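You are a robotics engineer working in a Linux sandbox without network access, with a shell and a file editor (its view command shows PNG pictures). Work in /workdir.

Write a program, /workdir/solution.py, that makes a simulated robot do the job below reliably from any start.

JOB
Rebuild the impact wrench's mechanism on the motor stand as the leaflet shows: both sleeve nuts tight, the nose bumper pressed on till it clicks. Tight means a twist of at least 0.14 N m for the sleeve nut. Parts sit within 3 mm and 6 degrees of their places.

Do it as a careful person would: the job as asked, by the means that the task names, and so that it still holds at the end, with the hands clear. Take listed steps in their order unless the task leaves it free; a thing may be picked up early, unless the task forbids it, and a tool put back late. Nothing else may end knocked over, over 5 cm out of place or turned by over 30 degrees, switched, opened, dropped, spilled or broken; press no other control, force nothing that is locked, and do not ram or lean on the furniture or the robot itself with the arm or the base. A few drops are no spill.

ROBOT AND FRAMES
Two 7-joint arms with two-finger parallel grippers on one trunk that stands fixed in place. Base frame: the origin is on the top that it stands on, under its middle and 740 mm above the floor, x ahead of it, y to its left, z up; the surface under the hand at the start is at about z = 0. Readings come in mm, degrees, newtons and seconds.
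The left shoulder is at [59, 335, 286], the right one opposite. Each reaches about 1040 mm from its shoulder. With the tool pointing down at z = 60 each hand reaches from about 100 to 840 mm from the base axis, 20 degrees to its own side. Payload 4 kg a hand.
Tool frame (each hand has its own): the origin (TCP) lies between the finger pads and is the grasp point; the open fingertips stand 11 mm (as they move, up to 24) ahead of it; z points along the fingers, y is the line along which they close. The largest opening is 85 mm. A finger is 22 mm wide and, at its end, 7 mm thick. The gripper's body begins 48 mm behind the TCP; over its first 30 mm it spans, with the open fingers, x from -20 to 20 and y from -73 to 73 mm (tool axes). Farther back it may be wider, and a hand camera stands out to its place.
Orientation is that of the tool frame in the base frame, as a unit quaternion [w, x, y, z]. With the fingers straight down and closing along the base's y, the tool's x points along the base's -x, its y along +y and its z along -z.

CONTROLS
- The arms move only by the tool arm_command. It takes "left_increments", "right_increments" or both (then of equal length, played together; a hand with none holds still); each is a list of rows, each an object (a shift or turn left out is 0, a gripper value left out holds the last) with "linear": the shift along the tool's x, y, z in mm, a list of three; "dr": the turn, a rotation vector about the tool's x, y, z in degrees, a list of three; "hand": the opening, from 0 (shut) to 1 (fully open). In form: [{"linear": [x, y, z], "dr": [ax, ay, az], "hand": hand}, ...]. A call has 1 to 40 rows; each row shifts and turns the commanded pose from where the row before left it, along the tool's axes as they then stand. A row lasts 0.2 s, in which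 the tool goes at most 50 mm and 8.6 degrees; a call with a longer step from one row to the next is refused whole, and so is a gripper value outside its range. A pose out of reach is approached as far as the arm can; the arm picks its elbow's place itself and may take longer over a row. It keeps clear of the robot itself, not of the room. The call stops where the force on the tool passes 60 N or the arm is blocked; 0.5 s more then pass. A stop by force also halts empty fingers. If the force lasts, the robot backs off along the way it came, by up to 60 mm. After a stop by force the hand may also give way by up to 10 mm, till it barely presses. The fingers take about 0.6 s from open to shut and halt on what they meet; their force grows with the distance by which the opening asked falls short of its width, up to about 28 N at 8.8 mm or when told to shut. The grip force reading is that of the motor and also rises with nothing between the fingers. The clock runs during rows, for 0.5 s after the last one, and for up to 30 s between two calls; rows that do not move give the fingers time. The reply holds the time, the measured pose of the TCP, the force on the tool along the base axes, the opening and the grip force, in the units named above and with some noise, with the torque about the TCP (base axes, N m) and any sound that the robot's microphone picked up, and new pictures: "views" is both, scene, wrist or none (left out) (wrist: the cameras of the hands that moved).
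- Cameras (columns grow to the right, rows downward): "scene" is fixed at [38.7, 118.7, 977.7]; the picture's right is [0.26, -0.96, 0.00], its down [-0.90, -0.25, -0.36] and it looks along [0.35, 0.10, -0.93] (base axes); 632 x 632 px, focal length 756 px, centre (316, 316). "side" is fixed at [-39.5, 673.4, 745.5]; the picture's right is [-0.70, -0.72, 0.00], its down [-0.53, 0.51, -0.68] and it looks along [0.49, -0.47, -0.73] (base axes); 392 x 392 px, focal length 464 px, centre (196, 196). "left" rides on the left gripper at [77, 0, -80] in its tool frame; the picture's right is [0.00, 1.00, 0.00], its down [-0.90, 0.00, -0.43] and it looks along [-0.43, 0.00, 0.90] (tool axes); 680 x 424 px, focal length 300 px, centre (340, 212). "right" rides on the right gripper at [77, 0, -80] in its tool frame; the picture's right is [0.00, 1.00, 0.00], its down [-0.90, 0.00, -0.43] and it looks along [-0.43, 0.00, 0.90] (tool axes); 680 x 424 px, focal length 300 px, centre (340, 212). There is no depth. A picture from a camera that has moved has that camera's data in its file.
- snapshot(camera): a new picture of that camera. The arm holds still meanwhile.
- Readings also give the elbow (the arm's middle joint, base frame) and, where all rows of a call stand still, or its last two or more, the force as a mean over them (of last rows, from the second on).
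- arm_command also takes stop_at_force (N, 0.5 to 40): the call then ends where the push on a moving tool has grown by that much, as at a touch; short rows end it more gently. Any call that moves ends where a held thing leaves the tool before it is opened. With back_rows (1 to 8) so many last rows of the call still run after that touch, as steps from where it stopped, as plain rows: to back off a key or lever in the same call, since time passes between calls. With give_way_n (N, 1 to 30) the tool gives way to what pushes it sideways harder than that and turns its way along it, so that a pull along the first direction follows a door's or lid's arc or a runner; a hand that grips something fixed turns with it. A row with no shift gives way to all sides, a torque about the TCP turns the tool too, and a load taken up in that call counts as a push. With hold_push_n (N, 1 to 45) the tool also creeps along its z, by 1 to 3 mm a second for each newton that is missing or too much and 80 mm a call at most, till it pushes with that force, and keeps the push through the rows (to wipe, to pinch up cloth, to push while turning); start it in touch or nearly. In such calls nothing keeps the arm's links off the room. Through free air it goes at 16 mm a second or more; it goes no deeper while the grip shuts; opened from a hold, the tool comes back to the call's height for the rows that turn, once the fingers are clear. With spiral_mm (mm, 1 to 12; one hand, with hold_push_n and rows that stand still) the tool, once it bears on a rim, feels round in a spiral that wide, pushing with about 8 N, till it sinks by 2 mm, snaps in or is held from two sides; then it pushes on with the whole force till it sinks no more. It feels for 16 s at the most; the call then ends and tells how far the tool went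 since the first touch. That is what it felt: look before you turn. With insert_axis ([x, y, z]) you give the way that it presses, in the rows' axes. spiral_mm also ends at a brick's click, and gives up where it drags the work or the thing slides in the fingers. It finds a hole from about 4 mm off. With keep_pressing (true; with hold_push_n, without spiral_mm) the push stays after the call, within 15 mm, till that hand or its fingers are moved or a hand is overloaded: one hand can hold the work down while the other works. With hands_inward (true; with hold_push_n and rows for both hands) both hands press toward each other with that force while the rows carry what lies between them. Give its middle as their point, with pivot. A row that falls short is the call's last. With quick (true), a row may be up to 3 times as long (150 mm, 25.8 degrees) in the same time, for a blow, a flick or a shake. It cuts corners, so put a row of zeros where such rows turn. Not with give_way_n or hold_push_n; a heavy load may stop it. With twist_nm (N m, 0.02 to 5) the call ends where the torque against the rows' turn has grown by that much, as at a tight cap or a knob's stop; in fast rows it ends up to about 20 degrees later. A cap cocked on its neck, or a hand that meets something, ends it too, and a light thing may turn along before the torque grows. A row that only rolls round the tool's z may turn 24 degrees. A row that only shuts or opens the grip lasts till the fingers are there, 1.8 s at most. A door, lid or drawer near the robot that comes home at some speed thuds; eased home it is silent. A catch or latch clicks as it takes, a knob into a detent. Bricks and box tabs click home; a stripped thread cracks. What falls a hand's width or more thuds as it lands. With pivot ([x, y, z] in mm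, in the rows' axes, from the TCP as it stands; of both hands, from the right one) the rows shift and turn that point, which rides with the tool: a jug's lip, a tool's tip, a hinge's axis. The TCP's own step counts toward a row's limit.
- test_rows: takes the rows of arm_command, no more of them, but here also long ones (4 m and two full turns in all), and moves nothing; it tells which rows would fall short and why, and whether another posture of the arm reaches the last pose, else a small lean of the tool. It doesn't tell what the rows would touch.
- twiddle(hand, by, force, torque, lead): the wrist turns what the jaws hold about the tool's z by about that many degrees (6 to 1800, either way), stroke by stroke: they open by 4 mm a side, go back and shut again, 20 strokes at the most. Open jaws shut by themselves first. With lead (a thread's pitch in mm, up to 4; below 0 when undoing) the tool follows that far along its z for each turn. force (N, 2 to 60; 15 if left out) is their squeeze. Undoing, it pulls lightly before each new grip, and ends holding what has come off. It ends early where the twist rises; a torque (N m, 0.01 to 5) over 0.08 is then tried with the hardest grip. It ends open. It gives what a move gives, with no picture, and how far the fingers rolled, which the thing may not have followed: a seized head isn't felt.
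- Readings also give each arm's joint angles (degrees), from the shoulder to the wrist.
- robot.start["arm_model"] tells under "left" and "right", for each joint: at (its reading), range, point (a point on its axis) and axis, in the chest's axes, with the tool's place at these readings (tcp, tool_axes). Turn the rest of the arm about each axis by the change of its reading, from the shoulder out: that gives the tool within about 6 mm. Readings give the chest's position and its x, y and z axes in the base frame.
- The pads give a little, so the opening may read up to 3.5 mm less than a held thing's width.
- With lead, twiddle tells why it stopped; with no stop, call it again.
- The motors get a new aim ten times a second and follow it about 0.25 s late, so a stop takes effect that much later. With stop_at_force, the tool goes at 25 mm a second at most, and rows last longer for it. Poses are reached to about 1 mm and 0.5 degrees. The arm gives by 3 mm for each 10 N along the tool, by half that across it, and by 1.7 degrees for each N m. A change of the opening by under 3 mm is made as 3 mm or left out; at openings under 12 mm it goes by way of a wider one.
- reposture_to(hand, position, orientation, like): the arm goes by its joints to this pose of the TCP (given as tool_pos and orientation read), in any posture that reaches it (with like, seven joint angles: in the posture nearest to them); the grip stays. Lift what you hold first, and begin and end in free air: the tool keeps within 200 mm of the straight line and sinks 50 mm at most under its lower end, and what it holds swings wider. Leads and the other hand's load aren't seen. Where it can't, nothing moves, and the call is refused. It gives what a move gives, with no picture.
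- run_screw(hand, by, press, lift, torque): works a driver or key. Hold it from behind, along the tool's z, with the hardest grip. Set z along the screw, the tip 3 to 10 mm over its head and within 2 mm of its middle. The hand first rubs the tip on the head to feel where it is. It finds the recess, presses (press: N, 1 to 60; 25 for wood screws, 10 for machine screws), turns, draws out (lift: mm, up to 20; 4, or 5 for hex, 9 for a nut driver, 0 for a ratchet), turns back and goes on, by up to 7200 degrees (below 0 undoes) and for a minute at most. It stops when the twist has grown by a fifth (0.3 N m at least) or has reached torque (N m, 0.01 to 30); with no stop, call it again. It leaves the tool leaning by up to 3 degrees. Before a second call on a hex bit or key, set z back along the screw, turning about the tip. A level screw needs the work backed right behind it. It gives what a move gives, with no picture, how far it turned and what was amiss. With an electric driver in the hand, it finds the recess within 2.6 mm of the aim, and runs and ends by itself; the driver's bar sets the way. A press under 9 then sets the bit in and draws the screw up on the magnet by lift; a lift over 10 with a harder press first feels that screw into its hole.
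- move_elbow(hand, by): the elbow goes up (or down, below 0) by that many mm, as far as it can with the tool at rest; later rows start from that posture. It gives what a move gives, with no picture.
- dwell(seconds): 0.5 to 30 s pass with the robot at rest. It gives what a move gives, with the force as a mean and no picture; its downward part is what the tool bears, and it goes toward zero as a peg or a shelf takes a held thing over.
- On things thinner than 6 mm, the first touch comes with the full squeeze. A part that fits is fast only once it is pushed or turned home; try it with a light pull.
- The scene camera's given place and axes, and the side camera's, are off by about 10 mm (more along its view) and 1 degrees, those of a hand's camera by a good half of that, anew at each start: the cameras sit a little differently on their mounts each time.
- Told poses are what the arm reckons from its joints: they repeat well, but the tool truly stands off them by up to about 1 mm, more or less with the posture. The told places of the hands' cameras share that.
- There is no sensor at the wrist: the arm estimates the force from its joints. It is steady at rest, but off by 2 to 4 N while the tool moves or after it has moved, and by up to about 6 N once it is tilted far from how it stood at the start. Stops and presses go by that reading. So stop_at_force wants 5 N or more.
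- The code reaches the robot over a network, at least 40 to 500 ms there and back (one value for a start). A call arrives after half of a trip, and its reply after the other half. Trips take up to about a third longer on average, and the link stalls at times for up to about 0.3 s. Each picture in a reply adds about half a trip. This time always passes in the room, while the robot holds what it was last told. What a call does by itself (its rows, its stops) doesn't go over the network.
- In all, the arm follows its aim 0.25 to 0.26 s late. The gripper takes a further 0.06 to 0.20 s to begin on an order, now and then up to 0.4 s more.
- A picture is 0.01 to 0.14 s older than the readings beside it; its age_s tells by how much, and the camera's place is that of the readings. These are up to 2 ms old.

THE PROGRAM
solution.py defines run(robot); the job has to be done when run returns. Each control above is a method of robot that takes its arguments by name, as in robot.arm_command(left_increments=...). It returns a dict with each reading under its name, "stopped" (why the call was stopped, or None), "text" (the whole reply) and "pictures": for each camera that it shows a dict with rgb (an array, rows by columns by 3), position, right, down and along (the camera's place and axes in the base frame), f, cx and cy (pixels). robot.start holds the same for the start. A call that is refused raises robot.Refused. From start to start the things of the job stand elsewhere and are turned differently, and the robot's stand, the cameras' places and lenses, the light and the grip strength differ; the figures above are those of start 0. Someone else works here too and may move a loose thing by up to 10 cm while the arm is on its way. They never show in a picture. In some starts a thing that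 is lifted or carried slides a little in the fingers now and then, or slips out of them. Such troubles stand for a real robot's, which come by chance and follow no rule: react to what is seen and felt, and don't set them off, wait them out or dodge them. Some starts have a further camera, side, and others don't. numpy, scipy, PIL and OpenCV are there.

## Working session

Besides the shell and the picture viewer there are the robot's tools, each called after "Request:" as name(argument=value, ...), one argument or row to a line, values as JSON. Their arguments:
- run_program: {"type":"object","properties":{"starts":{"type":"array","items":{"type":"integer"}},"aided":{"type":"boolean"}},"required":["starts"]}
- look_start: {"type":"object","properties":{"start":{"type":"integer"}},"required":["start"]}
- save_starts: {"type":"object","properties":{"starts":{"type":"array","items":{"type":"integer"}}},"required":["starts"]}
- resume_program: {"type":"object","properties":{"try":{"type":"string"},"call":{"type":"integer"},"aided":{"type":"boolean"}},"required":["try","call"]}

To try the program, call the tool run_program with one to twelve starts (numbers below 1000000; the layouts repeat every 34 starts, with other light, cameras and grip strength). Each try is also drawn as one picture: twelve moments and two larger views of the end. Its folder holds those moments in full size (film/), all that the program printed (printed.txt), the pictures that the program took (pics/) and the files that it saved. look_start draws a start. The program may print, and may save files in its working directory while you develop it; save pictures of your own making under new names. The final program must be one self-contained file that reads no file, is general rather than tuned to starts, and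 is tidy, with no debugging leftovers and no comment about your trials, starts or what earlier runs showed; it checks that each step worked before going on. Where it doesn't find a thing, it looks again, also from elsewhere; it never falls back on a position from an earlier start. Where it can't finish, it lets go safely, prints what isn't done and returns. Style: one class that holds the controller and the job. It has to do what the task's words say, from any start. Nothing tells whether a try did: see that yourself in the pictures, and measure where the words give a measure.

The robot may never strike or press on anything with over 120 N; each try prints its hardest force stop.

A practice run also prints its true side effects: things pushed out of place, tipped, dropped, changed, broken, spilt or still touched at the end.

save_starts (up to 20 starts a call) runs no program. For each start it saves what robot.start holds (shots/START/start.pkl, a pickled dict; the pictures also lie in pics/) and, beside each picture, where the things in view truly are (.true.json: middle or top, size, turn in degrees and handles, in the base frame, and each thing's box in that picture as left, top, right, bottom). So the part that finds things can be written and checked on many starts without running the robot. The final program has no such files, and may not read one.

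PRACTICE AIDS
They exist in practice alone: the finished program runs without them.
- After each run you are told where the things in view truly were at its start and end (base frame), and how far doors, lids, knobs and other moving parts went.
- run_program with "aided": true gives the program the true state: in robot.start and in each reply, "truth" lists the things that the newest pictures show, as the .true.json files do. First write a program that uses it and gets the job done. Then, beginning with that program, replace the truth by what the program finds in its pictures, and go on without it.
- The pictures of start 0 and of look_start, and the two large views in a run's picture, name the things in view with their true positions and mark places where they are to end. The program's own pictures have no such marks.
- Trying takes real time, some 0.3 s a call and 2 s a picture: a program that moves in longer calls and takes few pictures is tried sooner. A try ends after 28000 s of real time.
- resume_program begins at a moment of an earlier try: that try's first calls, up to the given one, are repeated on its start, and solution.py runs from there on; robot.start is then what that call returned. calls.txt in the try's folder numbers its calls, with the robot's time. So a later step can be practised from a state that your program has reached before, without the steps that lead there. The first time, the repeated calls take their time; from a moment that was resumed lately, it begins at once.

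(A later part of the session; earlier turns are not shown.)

```bash
cd /workdir && cat src/1_head.py
```

```text
"""Rebuilds an impact wrench's mechanism on its motor stand, as the leaflet shows.

The hand cameras are calibrated on a survey of the bench, and every thing is found by laying a model of its edges
on their pictures. Lengths are in mm, angles in degrees, and a pose is a 4 x 4 matrix.
"""
import heapq
import itertools
from collections import defaultdict, namedtuple
from contextlib import suppress
from functools import lru_cache
from types import SimpleNamespace

import cv2
import numpy as np
from numpy.linalg import inv as inverse, norm
from scipy.linalg import block_diag
from scipy.sparse import coo_matrix
from scipy.sparse.csgraph import connected_components
from scipy.spatial import KDTree
from scipy.spatial.transform import Rotation

# ---------------------------------------------------------------- geometry

X, Y, Z = np.eye(3)


def unit(vectors):
    return vectors / np.maximum(norm(vectors, axis=-1, keepdims=True), 1e-9)


def turn(axis, degrees):
    return Rotation.from_rotvec(np.radians(degrees)[..., None] * axis).as_matrix()


def frame(place=(0, 0, 0), axes=np.eye(3)):
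    pose = np.zeros(np.broadcast_shapes(np.shape(place)[:-1], np.shape(axes)[:-2]) + (4, 4))
    pose[..., :3, :3], pose[..., :3, 3], pose[..., 3, 3] = axes, place, 1
    return pose


def apply(pose, points):
    """The points (3 or n x 3) as the pose, or each of several poses, places them."""
    turned = points @ np.swapaxes(pose[..., :3, :3], -1, -2)
    return turned + (pose[..., :3, 3] if np.ndim(points) == 1 else pose[..., None, :3, 3])


def raised(pose, height):
    return frame(Z * height) @ pose


def backed(pose, way):
    return pose @ frame(-Z * way)


def nudged(pose, step, centre):
    """The pose shifted by step[:3] and turned about the centre by step[3:]; or one such pose for each step."""
    spin = Rotation.from_rotvec(step[..., 3:], degrees=True).as_matrix()
    return frame(centre + step[..., :3] + spin @ (pose[:3, 3] - centre), spin @ pose[:3, :3])


def difference(pose, other):
    """The shift and the turn that lead from the other pose to this one."""
    return np.r_[pose[:3, 3] - other[:3, 3], Rotation.from_matrix(pose[:3, :3] @ other[:3, :3].T).as_rotvec(degrees=True)]


def pointing_down(yaw, pitch=0.0):
    """Tool axes with the camera facing along `yaw` and the fingers swung that way by `pitch`."""
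    return turn(Z, yaw) @ turn(Y, 180.0 - pitch)


def tilt_of(pose):
    return np.degrees(np.arccos(np.clip(pose[..., 2, 2], -1, 1)))


def combinations(*values):
    return np.stack(np.meshgrid(*values, indexing='ij'), -1).reshape(-1, len(values)).astype(float)


# ---------------------------------------------------------------- shapes

# A prism with rounded corners. taper: how far its sides stand out at the top; flare: how they spread along its length.
Block = namedtuple('Block', 'length width corner low high x y taper solid flare', defaults=(0, 0, 0, True, 0))


def drum(diameter, low, high, x=0, y=0, taper=0):
    return Block(diameter, diameter, diameter / 2, low, high, x, y, taper)


def bore(*measures):
    return drum(*measures)._replace(solid=False)


def distance(blocks, points):
    """Signed distance of the points from the body that the blocks make up."""
    x, y, z = np.moveaxis(points, -1, 0)
    result = np.full(x.shape, 1e3, points.dtype)
    for b in blocks:
        u, v = abs(x - b.x) - (b.length / 2 - b.corner), abs(y - b.y) - (b.width / 2 - b.corner)
        if b.flare:
            v = v - b.flare * np.clip(x - b.x, -b.length / 2, b.length / 2)
        side = np.sqrt(np.maximum(u, 0) ** 2 + np.maximum(v, 0) ** 2) + np.minimum(np.maximum(u, v), 0) - b.corner
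        if b.taper:
            side = side - b.taper * (z - b.low) / (b.high - b.low)
        own = np.maximum(side, np.maximum(b.low - z, z - b.high))
        result = np.minimum(result, own) if b.solid else np.maximum(result, -own)
    return result


def corners(block, grow=0.0):
    size = np.array([block.length, block.width, block.high - block.low]) + 2 * grow
    return combinations(*[(-0.5, 0.5)] * 3) * size + [block.x, block.y, (block.low + block.high) / 2]


def outline(block, grow, pitch):
    """Evenly spread points round a block, with the outline's direction at each."""
    angles = np.radians(np.arange(0, 361, 3.0)) + 1e-3
    normals = np.c_[np.cos(angles), np.sin(angles)]
    inner = np.array([block.length, block.width]) / 2 - block.corner
    points = np.sign(normals) * inner + normals * (block.corner + grow)
    points[:, 1] += np.sign(points[:, 1]) * block.flare * points[:, 0]
    run = np.r_[0, np.cumsum(norm(np.diff(points, axis=0), axis=1))]
    count = max(8, int(run[-1] / pitch))
    at = (np.arange(count) + 0.5) * run[-1] / count
    here, ahead = (np.c_[np.interp(s, run, points[:, 0]), np.interp(s, run, points[:, 1])] for s in (at, at + 0.01))
    return zip(here + [block.x, block.y], unit(ahead - here))


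def make_shape(blocks, pitch=2.0):
    """A body with samples of its edges. A sample with a radius stands for the outline of a round wall."""
    rows = []
    for b in blocks:
        for z, grow in ((b.low, 0), (b.high, b.taper)):
            rows += [(*point, z, *tangent, 0, 0) for point, tangent in outline(b, grow, pitch)]
        for z in np.arange(b.low + pitch / 2, b.high, pitch):
            if b.corner == 0:
                rows += [(b.x + along, b.y + side * (b.width / 2 + b.flare * along), z, *Z, 0)
                         for along in (-b.length / 2, b.length / 2) for side in (-1, 1)]
            elif b.solid and b.length == 2 * b.corner and not b.taper:
                rows += [(b.x, b.y, z, *Z, side * b.corner) for side in (-1, 1)]
    rows = np.array(rows, np.float32)
    rows = rows[np.sort(np.unique(np.round(rows[:, [0, 1, 2, 6]], 1), axis=0, return_index=True)[1])]
    points, tangents, radii = rows[:, :3], rows[:, 3:6], rows[:, 6]
    across = np.where(tangents[:, 2:] == 0, Z, X)
    angles = np.radians(np.arange(7.5, 360, 15))[:, None, None]
    probes = points + 0.2 * (np.cos(angles) * across + np.sin(angles) * np.cross(across, tangents))
    filled = (distance(blocks, probes) < 0).sum(0)
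    keep = (radii != 0) | ((filled % 24 > 0) & (abs(filled - 12) > 1))
    low, high = points.min(0), points.max(0)
    middle = np.round(low + high) / 2
    filling = np.random.default_rng(0).uniform(low, high, (3000, 3))
    depths = distance(blocks, filling)
    return SimpleNamespace(blocks=blocks, points=points[keep], tangents=tangents[keep], radii=radii[keep], pitch=pitch,
                           middle=middle, reach=float(norm(points - middle, axis=1).max()), rims=points[radii == 0],
                           core=filling[depths < -0.9][:60], balance=filling[depths < 0, 2].mean(), aspects=None)


# period: the turn after which the thing looks the same (0 if round); hue: how much warmer than the board its colour is;
# width, tip: its width where the fingers take it from above, and their tips' height on it;
# lying: the tilts and rolls at which it rests when it has fallen over.
Kind = namedtuple('Kind', 'name shape period hue width tip lying', defaults=(0, 0, ()))
PINS = [(0, 14.5), (-12.56, -7.25), (12.56, -7.25)]
STUDS = [(-46, 0), (46, 0)]
GREY, BRASS, BLUE, BROWN = (-0.43, -0.05), (0.15, 2), (-2, -0.8), (-0.15, 0.2)
STAND_FOOT, STAND_PLATE = Block(144, 110, 10, 0, 14), Block(114, 66, 23.3, 63, 70)
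STAND = Kind('motor stand', make_shape(
    [STAND_FOOT, drum(60, 14, 63), STAND_PLATE, drum(5, 70, 80)]
    + [drum(5, 70, 86.6, *at) for at in PINS] + [drum(6, 70, 87, *at) for at in STUDS], 3), 360, GREY)
PIN_HEADS = make_shape([drum(5, 70, 86.6, *at) for at in PINS], 1.5)
SUN = Kind('sun gear', make_shape([drum(11, 0, 12), bore(6.4, 0, 12)], 1), 0, BRASS, 11.6, 4, [(90, 0)])
PLANET = Kind('planet gear', make_shape([drum(14.9, 0, 12), bore(6.4, 0, 12)], 1.2), 0, GREY, 15.7, 3.5, [(90, 0)])
RING = Kind('ring gear', make_shape([drum(54.5, 0, 12), bore(47.6, 0, 12)]), 0, GREY, 54.5, 3.5)
SHAFT = Kind('cam shaft', make_shape(
    [drum(42, 0, 6), drum(13.8, 6, 54.4), drum(6.6, 54.4, 61.5)] + [bore(7.6, 0, 6, *at) for at in PINS]),
    120, GREY, 13.6, 34, [(107, 0)])
SEAT = Kind('spring seat', make_shape([drum(37, 0, 3.6), drum(19.8, 3.6, 13), bore(15, 0, 13)]),
            0, BRASS, 20, 5.5, [(132, 0), (180, 0)])
SPRING = Kind('hammer spring', make_shape([drum(31.1, 0.7, 21.3), bore(23.4, 0.7, 21.3)]), 0, BLUE, 31.3, 9, [(90, 0)])
HAMMER = Kind('impact hammer', make_shape(
    [drum(46, 0, 22), bore(15.6, 0, 22)] + [Block(7.9, 14.4, 0, 22, 29.4, 18.3 * side, flare=0.41 * side) for side in (-1, 1)]),
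    180, GREY, 46, 8, [(90, 0), (90, 60), (90, 120), (180, 0)])
ANVIL = Kind('anvil', make_shape(
    [drum(22, 0, 7.8), Block(9.4, 46, 0, 0, 7.8), drum(18, 7.8, 33), Block(12.4, 12.4, 0, 33, 49), bore(7.6, 0, 8)]),
    180, GREY, 18, 17, [(94, 0)])
ANVIL_END = make_shape([Block(10.5, 10.5, 0, 48.7, 49)], 0.8)
BUSHING = Kind('bronze bushing', make_shape([drum(26, 0, 11), bore(19.8, 0, 11)]), 0, BRASS, 26, 3.5, [(90, 0)])
CASE = Kind('hammer case', make_shape(
    [drum(61, 0, 80), Block(112, 19, 9.5, 0, 5), drum(61, 80, 84, taper=-6.8), drum(33.2, 84, 96), bore(57, 0, 78),
     bore(19, 78, 96)] + [bore(9, 0, 5, *at) for at in STUDS], 3), 180, GREY, 33, 86, [(90, 66), (90, 90), (90, 114)])
NUT = Kind('sleeve nut', make_shape([drum(11.8, 0, 72), drum(20.7, 72, 86)]), 0, BRASS, 20.8, 79.5, [(86.5, 0)])
BUMPER = Kind('nose bumper', make_shape([drum(42, 0.3, 12.6), bore(35, 0.3, 12.6)]), 0, BROWN, 42, 5)
REVERSIBLE = (SUN, PLANET, RING, SPRING, BUSHING, BUMPER)
BOARD_TOP = 12.0
BOARD_SLAB = Block(280, 720, 0, 0, BOARD_TOP)
BOARD = make_shape([BOARD_SLAB], 12)
BOARD_FACE = combinations(range(-130, 131, 10), range(-350, 351, 10), [BOARD_TOP])
LEAFLET = make_shape([Block(300, 418, 0, -4, 0, 150)], 8)
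# The heap of cloth without its loose rim, which a hand may brush.
CLOTH = make_shape([drum(140, 0, 50, 12, 2), drum(120, 0, 115, -12, -2), drum(120, 115, 140, -12, -2, -20)], 30)
# The walls stand this far ahead of the board's middle and to its right.
FAR_WALL, SIDE_WALL = 385, 620
WALLS = make_shape([Block(100, 1400, 0, 0, 800, FAR_WALL + 50), Block(1000, 100, 0, 0, 800, 0, -SIDE_WALL - 50)], 100)
TRUNK = make_shape([Block(130, 120, 30, 0, 330)]
                   + [drum(*column, 60, y) for column in ((96, 0, 200), (130, 200, 360)) for y in (-332, 332)], 30)

# The leaflet's steps. place: where the part ends on the stand; gates: the heights at which it goes over something;
# proud: how far above its place it is brought, to be screwed or pressed down from there.
Step = namedtuple('Step', 'kind place gates proud', defaults=(0,))
STEPS = [Step(SUN, (0, 0, 70), (88, 81)), *[Step(PLANET, (*at, 70), (88,)) for at in PINS],
         Step(RING, (0, 0, 70), (88, 82)), Step(SHAFT, (0, 0, 82), (88,)), Step(SEAT, (0, 0, 88), (144, 137)),
         Step(SPRING, (0, 0, 91.6), (144, 101)), Step(HAMMER, (0, 0, 113.6), (144, 137)),
         Step(ANVIL, (0, 0, 136.5), (144,)), Step(BUSHING, (0, 0, 144.3), (186, 170)),
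         Step(CASE, (0, 0, 70), (186, 143, 108, 91)), *[Step(NUT, (*at, 76), (88,), 6) for at in STUDS],
         Step(BUMPER, (0, 0, 154), (186, 166), 6)]
NUT_LEAD, NUT_TWIST, BUMPER_SQUASHED = 1.0, 0.25, 31
```

```bash
cd /workdir && cat src/3_vision.py
```

```text
# ---------------------------------------------------------------- pictures

# A picture made ready for fitting. free: the pixels that count; open: those whose edges are yet to be explained.
# To save memory, the layers hold whole numbers, the largest of their type standing for 1.
View = namedtuple('View', 'image pose f centre hand free open field')


def lookup(image, pixels):
    """The image's values at these pixels; zero outside it."""
    flat = np.ascontiguousarray(pixels, np.float32).reshape(-1, 2)
    values = cv2.remap(image, np.resize(flat, (len(flat) // 1024 + 1, 1024, 2)), None, cv2.INTER_LINEAR)
    values = values.reshape(-1, *image.shape[2:])[:len(flat)] / np.float32(np.iinfo(image.dtype).max)
    return values.reshape(pixels.shape[:-1] + image.shape[2:])


def project(view, points):
    local = (points - view.pose[:3, 3]) @ view.pose[:3, :3]
    return local[..., :2] / np.maximum(local[..., 2:], 1.0) * view.f + view.centre


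def rays(view, pixels):
    return unit(np.c_[(pixels - view.centre) / view.f, np.ones(len(pixels))] @ view.pose[:3, :3].T)


def edge_field(image):
    """Each pixel's edge direction as a doubled-angle vector, of length near 1 where the contrast is good."""
    smooth = np.log(cv2.GaussianBlur(np.float32(image) / 255, (0, 0), 0.7) + 0.25)
    u, v = cv2.Sobel(smooth, -1, 1, 0) / 8, cv2.Sobel(smooth, -1, 0, 1) / 8
    uu, vv, uv = (u * u).mean(2), (v * v).mean(2), (u * v).mean(2)
    return cv2.GaussianBlur(np.dstack([vv - uu, -2 * uv]) / (uu + vv + 0.025 ** 2)[..., None], (0, 0), 1.0)


def make_view(image, pose, f, centre, hand, free):
    field = np.int16(32767 * np.dstack([edge_field(image), free > 0]) * (free > 0)[..., None])
    return View(image, pose, f, centre, hand, free, free, field)


def coarse(view):
    """The view with its edges blurred, at half the size."""
    field = cv2.pyrDown(cv2.GaussianBlur(view.field, (0, 0), 2.3))
    return view._replace(f=view.f / 2, centre=view.centre / 2, free=view.free[::2, ::2].copy(), field=field)


def views_of(point, views, count=6):
    """The nearest views that show this point."""
    showing = [view for view in views if lookup(view.free, project(view, point)) > 0]
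    return sorted(showing, key=lambda view: norm(view.pose[:3, 3] - point))[:count]


def mosaic(views, places):
    """The colour that most views see at each of these points."""
    colours = np.array([np.where(lookup(view.free, project(view, places))[:, None] > 0.99,
                                 lookup(view.image, project(view, places)), 2) for view in views])
    return np.take_along_axis(np.sort(colours, 0), (colours < 2).sum(0)[None] // 2, 0)[0]


def redness(colours, against):
    return np.log((colours[:, 0] + 0.04) / (colours[:, against] + 0.04))


def warmth(colours):
    return np.median(redness(colours, 2))


# ---------------------------------------------------------------- camera calibration

def match_features(views):
    """Follows spots of texture through the views: the view, the spot and the pixel of each sighting."""
    sift = cv2.SIFT_create(1500, contrastThreshold=0.008, enable_precise_upscale=True)
    pixels, marks = [], []
    for view in views:
        keys, mark = sift.detectAndCompute(np.uint8(view.image.mean(2)), view.free)
        pixels.append(np.array([key.pt for key in keys]).reshape(-1, 2))
        marks.append(np.sqrt(mark / mark.sum(1, keepdims=True)) if keys else None)
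    first = np.cumsum([0] + [len(found) for found in pixels])
    links = [np.zeros((2, 0), int)]
    for i, j in itertools.combinations(np.flatnonzero(np.diff(first) > 10), 2):
        alike = marks[i] @ marks[j].T
        a, b = np.arange(len(alike)), alike.argmax(1)
        best = alike[a, b]
        mutual = best >= alike.max(0)[b]
        alike[a, b] = 0
        square = unit(np.cross(rays(views[i], pixels[i]), rays(views[j], pixels[j][b])))
        miss = abs(square @ (views[i].pose[:3, 3] - views[j].pose[:3, 3]))
        good = mutual & (1 - best < 0.55 * (1 - alike.max(1))) & (miss < 30)
        if good.sum() >= 6:
            links.append(np.stack([first[i] + a[good], first[j] + b[good]]))
    links = np.hstack(links)
    spot = connected_components(coo_matrix((np.ones(links.shape[1]), tuple(links)), shape=(first[-1],) * 2))[1]
    which = np.repeat(np.arange(len(views)), np.diff(first))
    count, distinct = np.bincount(spot), np.bincount(np.unique(np.stack([spot, which]), axis=1)[0])
    keep = ((count >= 3) & (count == distinct))[spot]
    return which[keep], np.unique(spot[keep], return_inverse=True)[1], np.vstack(pixels)[keep]


def summed(index, values, count):
    total = np.zeros((count,) + values.shape[1:])
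    np.add.at(total, index, values)
    return total


def small_move(step):
    return frame(step[..., :3], Rotation.from_rotvec(step[..., 3:]).as_matrix())


def adjust_views(views):
    """Bundle adjustment. Gives the views with their poses corrected, and each hand's camera error and its arm's offset."""
    which, spot, pixels = match_features(views)
    if len(spot) < 200:
        raise RuntimeError('the pictures show too little to calibrate the cameras')
    n, m, f, centre = len(views), spot.max() + 1, views[0].f, views[0].centre
    told = np.array([view.pose for view in views])
    ways = unit(np.einsum('kij,kj->ki', told[which, :3, :3], np.c_[(pixels - centre) / f, np.ones(len(pixels))]))
    across = np.eye(3) - ways[:, :, None] * ways[:, None]
    spots = np.linalg.solve(summed(spot, across, m) + 1e-4 * np.eye(3), summed(spot, across @ told[which, :3, 3:], m))[..., 0]
    shared = np.vstack([np.kron([view.hand == hand for hand in SIDE],
                                np.c_[np.eye(6), np.r_[view.pose[:3, :3].T, np.zeros((3, 3))]]) for view in views])
    shared_doubt = np.tile([10.0] * 3 + [0.012] * 3 + [1.0] * 3, 2) ** 2
    prior = inverse(shared * shared_doubt @ shared.T + np.diag(np.tile([0.4] * 3 + [0.001] * 3, n) ** 2))
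    shifts = np.zeros((n, 6))
    for scale in np.maximum(12 * 0.7 ** np.arange(16), 0.8):
        poses = (told @ small_move(shifts))[which]
        local = np.einsum('kij,ki->kj', poses[:, :3, :3], spots[spot] - poses[:, :3, 3])
        depth = np.maximum(local[:, 2:], 50)
        error = pixels - centre - f * local[:, :2] / depth
        weight = 1 / (1 + (error ** 2).sum(1) / scale ** 2) ** 2
        slope = f / depth[:, None] * (np.eye(2, 3) - (local[:, :2] / depth)[:, :, None] * Z)
        by_spot = slope @ poses[:, :3, :3].transpose(0, 2, 1)
        by_view = np.concatenate([-slope, np.cross(slope, local[:, None])], 2)
        spot_t, view_t = (by.transpose(0, 2, 1) * weight[:, None, None] for by in (by_spot, by_view))
        doubt = inverse(summed(spot, spot_t @ by_spot, m) + 1e-4 * np.eye(3))
        pull = summed(spot, spot_t @ error[..., None], m).ravel()
        mixed, eased = np.zeros((2, n, 6, m, 3))
        mixed[which, :, spot], eased[which, :, spot] = view_t @ by_spot, view_t @ by_spot @ doubt[spot]
        mixed, eased = mixed.reshape(6 * n, -1), eased.reshape(6 * n, -1)
        step = np.linalg.solve(block_diag(*summed(which, view_t @ by_view, n)) + prior - eased @ mixed.T,
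                               summed(which, view_t @ error[..., None], n).ravel() - prior @ shifts.ravel() - eased @ pull)
        shifts += step.reshape(n, 6)
        spots += (doubt @ (pull - step @ mixed).reshape(m, 3, 1))[..., 0]
    sink = BOARD_TOP - np.median(spots[abs(spots[:, 2] - BOARD_TOP) < 4, 2])
    views = [view._replace(pose=raised(view.pose @ small_move(shift), sink)) for view, shift in zip(views, shifts)]
    errors = (shared_doubt * (shared.T @ prior @ shifts.ravel())).reshape(2, 9)
    log('calibration', len(spot), round(sink, 2), errors[0] * ([1] * 3 + [1e3] * 3 + [1] * 3), errors[1] * ([1] * 3 + [1e3] * 3 + [1] * 3))  #D
    return views, {hand: (small_move(error[:6]), frame(error[6:] + Z * sink)) for hand, error in zip(SIDE, errors)}


# ---------------------------------------------------------------- laying shapes on pictures

# The least merit of a fit that needs no closer look, that finds a thing, and that bears out a part's place on the stand.
PLAIN, SURE, SEEN = 0.95, 0.55, 0.22


def edge_points(shape, eye):
    """The shape's edge samples; those of round walls lie on the outline as seen from the eye, or from each eye."""
    way = eye[..., None, :2] - shape.points[:, :2]
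    span = np.maximum(norm(way, axis=-1), 1e-3)
    share = np.minimum(abs(shape.radii) / span, 1)
    towards, aside = abs(shape.radii) * share / span, shape.radii * np.sqrt(1 - share ** 2) / span
    x = shape.points[:, 0] + towards * way[..., 0] - aside * way[..., 1]
    y = shape.points[:, 1] + towards * way[..., 1] + aside * way[..., 0]
    return np.stack([x, y, np.broadcast_to(shape.points[:, 2], x.shape)], -1)


def hidden(shape, points, eye):
    """Whether the shape stands between each point and the eye."""
    way, points = np.float32(unit(eye - points)), np.float32(points)
    along = np.float32(np.maximum(((shape.middle - points) * way).sum(-1) - shape.reach, 0) + 0.5)
    blocked = np.zeros(points.shape[:-1], bool)
    for step in range(40):
        gap = distance(shape.blocks, points + way * along[..., None])
        blocked |= gap < -0.25
        along += np.maximum(gap, 0.5 + 0.1 * step)
    return blocked | (distance(shape.blocks, points) < -0.1)


def visible_edges(shape, pose, view, others):
    """The edge samples that this view shows past the other bodies: their points and their directions."""
    eye = view.pose[:3, 3]
    own_eye = apply(inverse(pose), eye)
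    local = edge_points(shape, own_eye)
    points = apply(pose, local)
    seen = (lookup(view.free, project(view, points)) > 0.99) & ~hidden(shape, local, own_eye)
    way = apply(pose, shape.middle) - eye
    for other, place in others:
        offset = apply(place, other.middle) - eye
        if norm(offset - np.clip(offset @ way / (way @ way), 0, 1) * way) < shape.reach + other.reach:
            back = inverse(place)
            seen[seen] = ~hidden(other, apply(back, points[seen]), apply(back, eye))
    return local[seen], shape.tangents[seen]


def without(view, bodies, covered=()):
    """The view with the edges of these bodies blanked, and all of what the covered ones hide."""
    keep = np.ones(view.free.shape, np.uint8)
    for shape, pose in bodies:
        local, tangents = visible_edges(shape, pose, view, ())
        ends = [project(view, apply(pose, local + way * shape.pitch * tangents)) for way in (-0.6, 0.6)]
        cv2.polylines(keep, list(np.int32(np.stack(ends, 1) + 0.5)), False, 0, 4)
    for shape, pose in covered:
        points = apply(pose, shape.rims)
        points = points[(points - view.pose[:3, 3]) @ view.pose[:3, 2] > 20]
        if len(points) > 2:
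            cv2.fillConvexPoly(keep, cv2.convexHull(np.int32(project(view, points))), 0)
    blank = view.field // 2 * np.int16([0, 0, 1])
    return view._replace(field=np.where(keep[..., None], view.field, blank), open=view.open * keep)


def find_edges(view, pixels, normals, reach):
    """The offset to the likeliest edge of the picture along each normal, and that edge's contrast."""
    steps = np.arange(-np.ceil(2 * reach) - 1.5, np.ceil(2 * reach) + 1.6, 0.5)
    line = pixels[:, None] + normals[:, None] * steps[:, None]
    aside = normals[:, None, ::-1] * [1, -1]
    profile = sum(lookup(view.image, line + k * aside) for k in (-1, 0, 1)) / 3
    slope = np.sqrt(((profile[:, 2:] - profile[:, :-2]) ** 2).mean(-1))
    before, peak, after, steps = slope[:, :-2], slope[:, 1:-1], slope[:, 2:], steps[2:-2]
    merit = np.where((peak > before) & (peak >= after), peak / (peak + 0.06) * np.exp(-0.5 * (steps / reach) ** 2), 0)
    pick = np.arange(len(pixels)), merit.argmax(1)
    shift = 0.25 * (after - before)[pick] / np.maximum((2 * peak - before - after)[pick], 1e-6)
    offsets = steps[pick[1]] + np.clip(shift, -0.25, 0.25)
    return offsets, peak[pick] * (merit[pick] > 0) * lookup(view.open, pixels + normals * offsets[:, None])


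def fit(shape, pose, views, doubt, reaches=(3, 2, 1.5, 1, 1), others=()):
    """Moves the pose, within its doubt (3 shifts, 3 turns), till the shape's edges lie on those of the pictures.

    Gives the pose and the share of the edges that were met."""
    prior = np.diag(1 / np.square(np.array(doubt, float)))
    total = np.zeros(6)
    for count, reach in enumerate(reaches):
        if count % 3 == 0:
            edges = [(view, *visible_edges(shape, pose, view, others)) for view in views]
            edges = [entry for entry in edges if len(entry[1]) >= 5]
            if not edges:
                return pose, 0.0
        centre = apply(pose, shape.middle)
        found = []
        for view, local, tangents in edges:
            points = apply(pose, local)
            pixels = project(view, points)
            normals = unit(project(view, apply(pose, local + 0.1 * tangents)) - pixels)[:, ::-1] * [1, -1]
            slope = np.stack([((project(view, points + 0.1 * axis) - pixels) * normals).sum(1) * 10 for axis in (X, Y, Z)], 1)
            found.append(np.c_[slope, np.radians(np.cross(points - centre, slope)), *find_edges(view, pixels, normals, reach)])
        found = np.vstack(found)
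        slope, offset, contrast = found[:, :6], found[:, 6], found[:, 7]
        step = np.zeros(6)
        for _ in range(4):
            weight = contrast ** 2 / (contrast ** 2 + 0.04 ** 2) / (1 + ((offset - slope @ step) / (0.6 * reach)) ** 2) ** 2
            weighed = slope.T * weight * min(1, 50 * len(edges) / len(weight))
            step = np.linalg.solve(weighed @ slope + prior, weighed @ offset - prior @ total)
        pose, total = nudged(pose, step, centre), total + step
    return pose, float(weight.mean())


def aspects(shape):
    """For each direction of view, 64 edge samples that show, in an order that spreads any first few well."""
    if shape.aspects is None:
        rise, about = np.radians(combinations(range(6, 180, 12), range(-174, 180, 12))).T
        ways = np.c_[np.sin(rise) * np.cos(about), np.sin(rise) * np.sin(about), np.cos(rise)]
        eyes = shape.middle + max(300, 3 * shape.reach) * ways
        points = edge_points(shape, eyes)
        share = np.arange(64) * 0.618034 % 1
        picks = np.array([np.flatnonzero(seen)[(share * seen.sum()).astype(int)]
                          for seen in ~hidden(shape, points, eyes[:, None])])
        shape.aspects = np.float32(np.dstack([np.take_along_axis(points, picks[..., None], 1), shape.tangents[picks]]))
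    return shape.aspects


def likeness(shape, poses, views, samples=64, nearest=6):
    """How well the edges in the nearest views bear out each of many poses, from about 0 to 1."""
    middles = apply(poses, shape.middle)
    spans = np.array([norm(middles - view.pose[:3, 3], axis=1) for view in views])
    if shape.reach < 200:
        spans += 1e4 * np.array([lookup(view.free, project(view, middles)) < 1 for view in views])
    limit = np.minimum(np.sort(spans, 0)[min(nearest, len(views)) - 1], 650)
    total, count = np.zeros((2, len(poses)))
    for view, span in zip(views, spans):
        use = np.flatnonzero(span <= limit)
        local = np.float32(inverse(view.pose) @ poses[use])
        spin = local[:, :3, :3].transpose(0, 2, 1)
        eye = unit(-(spin @ local[:, :3, 3:])[..., 0] - shape.middle)
        rise = np.degrees(np.arccos(eye[:, 2] * 0.9999)) // 12
        about = (np.degrees(np.arctan2(eye[:, 1], eye[:, 0])) + 180) // 12 % 30
        edges = aspects(shape)[(rise * 30 + about).astype(int), :samples]
        points, tangents = edges[..., :3] @ spin + local[:, None, :3, 3], edges[..., 3:] @ spin
        slant = points[..., :2] / np.maximum(points[..., 2:], 1)
        u, v = np.moveaxis(tangents[..., :2] - slant * tangents[..., 2:], -1, 0)
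        field = lookup(view.field, slant * view.f + np.float32(view.centre))
        total[use] += ((field[..., 0] * (u * u - v * v) + field[..., 1] * 2 * u * v) / (u * u + v * v + 1e-3)).sum(1)
        count[use] += field[..., 2].sum(1)
    return total / (count + 0.25 * samples)


def distinctness(shape, pose, views):
    """What it counts for a find, or against it, how its colours differ from those round its outline."""
    contrasts = []
    for view in views_of(apply(pose, shape.middle), views):
        hull = cv2.convexHull(np.float32(project(view, apply(pose, shape.rims))))[:, 0]
        ring = np.linspace(hull, np.roll(hull, 1, 0), 4, endpoint=False).reshape(-1, 2)
        inner = lookup(view.image, project(view, apply(pose, shape.core)))
        outer = lookup(view.image, ring + 4 * unit(ring - hull.mean(0)))
        steps = np.log((inner[:, None] + 0.04) / (outer + 0.04))
        contrasts.append(np.median(np.quantile(np.hypot(steps.mean(2), 5 * steps.std(2)), 0.2, axis=1)))
    return 0.3 * (min(np.median(contrasts or 0), 0.8) - 0.3)


def likeliest(shape, groups, views):
    """Of the poses in all these groups, those that the views bear out best, the best first."""
    poses, scores, waiting = np.zeros((0, 4, 4)), np.zeros(0), []
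    for group in itertools.chain(groups, [None]):
        waiting += [] if group is None else [group]
        if waiting and (group is None or sum(map(len, waiting)) > 20000):
            fresh, waiting = np.vstack(waiting), []
            scores = np.r_[scores, likeness(shape, fresh, views, 12, 2)]
            best = np.argsort(-scores)[:20000]
            poses, scores = np.r_[poses, fresh][best], scores[best]
    for samples, nearest in ((24, 4), (64, 6)):
        poses = poses[np.argsort(-likeness(shape, poses, views, samples, nearest))[:2000]]
    return poses


def resting(shape, axes, places, floor):
    """Poses with these axes, the shape's middle over each place and its lowest point on the floor."""
    heights = np.broadcast_to(floor - (shape.rims @ axes[2]).min(), len(places))
    return frame(np.c_[places - (axes @ shape.middle)[:2], heights], axes)


def beyond(pose, slab, places):
    """How far each place lies beyond the slab's four edges: +x, +y, -x, -y."""
    local = (places - pose[:2, 3]) @ pose[:2, :2]
    return np.c_[local, -local] - np.tile([slab.length, slab.width], 2) / 2


def rest_poses(kind, places, slabs):
    """Groups of poses in which a thing can rest at these places: upright or fallen, flat or over a slab's edge.

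    The slabs, each with its pose, stand on one another."""
    shape = kind.shape
    pace = 5 if shape.reach > 50 else 8 if shape.reach > 40 else 12
    upright = [turn(Z, yaw) for yaw in np.arange(0, kind.period or 1, pace)]
    fallen = [turn(Z, yaw) @ turn(Y, tilt) @ turn(Z, roll) for tilt, roll in kind.lying
              for yaw in np.arange(0, (kind.period or 1) if tilt == 180 else 180 if kind in REVERSIBLE else 360, pace)]
    leaning = [(tilt, axes) for tilt in (16, 27, 38) for axes in upright if shape.reach < 40]
    leaning += [(tilt, axes) for tilt in (8, 16) for axes in fallen if 30 < shape.reach < 50]
    floor, flat = 0, places
    for pose, slab in slabs:
        edges = beyond(pose, slab, places)
        if slab.low == 0:
            for side, outward in enumerate((pose[:3, 0], pose[:3, 1], -pose[:3, 0], -pose[:3, 1])):
                out, along = edges[:, side], np.delete(edges, side, 1).max(1)
                near = places[(out > -3 - 0.2 * shape.reach) & (out < shape.reach) & (along < 5)]
                yield from (resting(shape, turn(np.cross(Z, outward), tilt) @ axes, near, floor) for tilt, axes in leaning)
            flat = flat[beyond(pose, slab, flat).max(1) > 0]
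        yield from (resting(shape, axes, flat, floor) for axes in upright + fallen)
        floor, flat = pose[2, 3] + slab.high, places[edges.max(1) <= 0]
    yield from (resting(shape, axes, flat, floor) for axes in upright + fallen)


def busy_places(views, low, high, reach, pitch=2.5):
    """Places on a grid; where the grid is large, only those with many edges within this reach."""
    xs, ys = (np.arange(a, b, pitch) for a, b in zip(low, high))
    places = combinations(xs, ys)
    points = np.c_[places, np.full(len(places), 10)]
    total = 0
    for view in views:
        field = lookup(view.field, project(view, points))
        total += np.c_[np.hypot(field[:, 0], field[:, 1]), field[:, 2]] * (norm(points - view.pose[:3, 3], axis=1) < 520)[:, None]
    size = 2 * int(reach / pitch) + 1
    density = cv2.blur((total[:, 0] / (total[:, 1] + 0.5)).reshape(len(xs), -1), (size, size)).ravel()
    return places[np.argsort(-density)[:max(5000, len(places) // 5)]]


def overlapping(one, other):
    """Whether two things would take up the same room; narrow bores count as filled."""
    for a, b in ((one, other), (other, one)):
        blocks = [block for block in a.kind.shape.blocks if block.solid or block.length > 30]
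        points = np.r_[b.kind.shape.rims, b.kind.shape.core]
        if (distance(blocks, apply(inverse(a.pose) @ b.pose, points)) < -1).mean() > 0.04:
            return True
    return False


def find_leaflet(board, views):
    """The pose of the leaflet, which leans behind the board."""
    poses = frame(board[:3, 3] + combinations(np.arange(150, 180, 2), np.arange(-130, 130, 2), [0]), turn(Y, -60))
    return poses[likeness(LEAFLET, poses, views, 64, 12).argmax()]


def find_cloth(board, views):
    """The heap of cloth, if there is one, as a list of its shape and pose; and the places that it covers, as a search tree."""
    wood = np.median(redness(mosaic(views, apply(board, BOARD_FACE)), 1))

    def teal(places):
        return places[redness(mosaic(views, places), 1) < wood - 0.25]

    heap = teal(board[:3, 3] + combinations(range(-300, 300, 10), range(-700, 700, 10), [80]))
    if len(heap) < 100:
        return [], KDTree(np.zeros((0, 2)))
    middle = np.median(heap, 0) * [1, 1, 0]
    log('cloth', middle - board[:3, 3])  #D
    return [(CLOTH, frame(middle))], KDTree(teal(middle + combinations(range(-150, 150, 3), range(-150, 150, 3), [10]))[:, :2])
```

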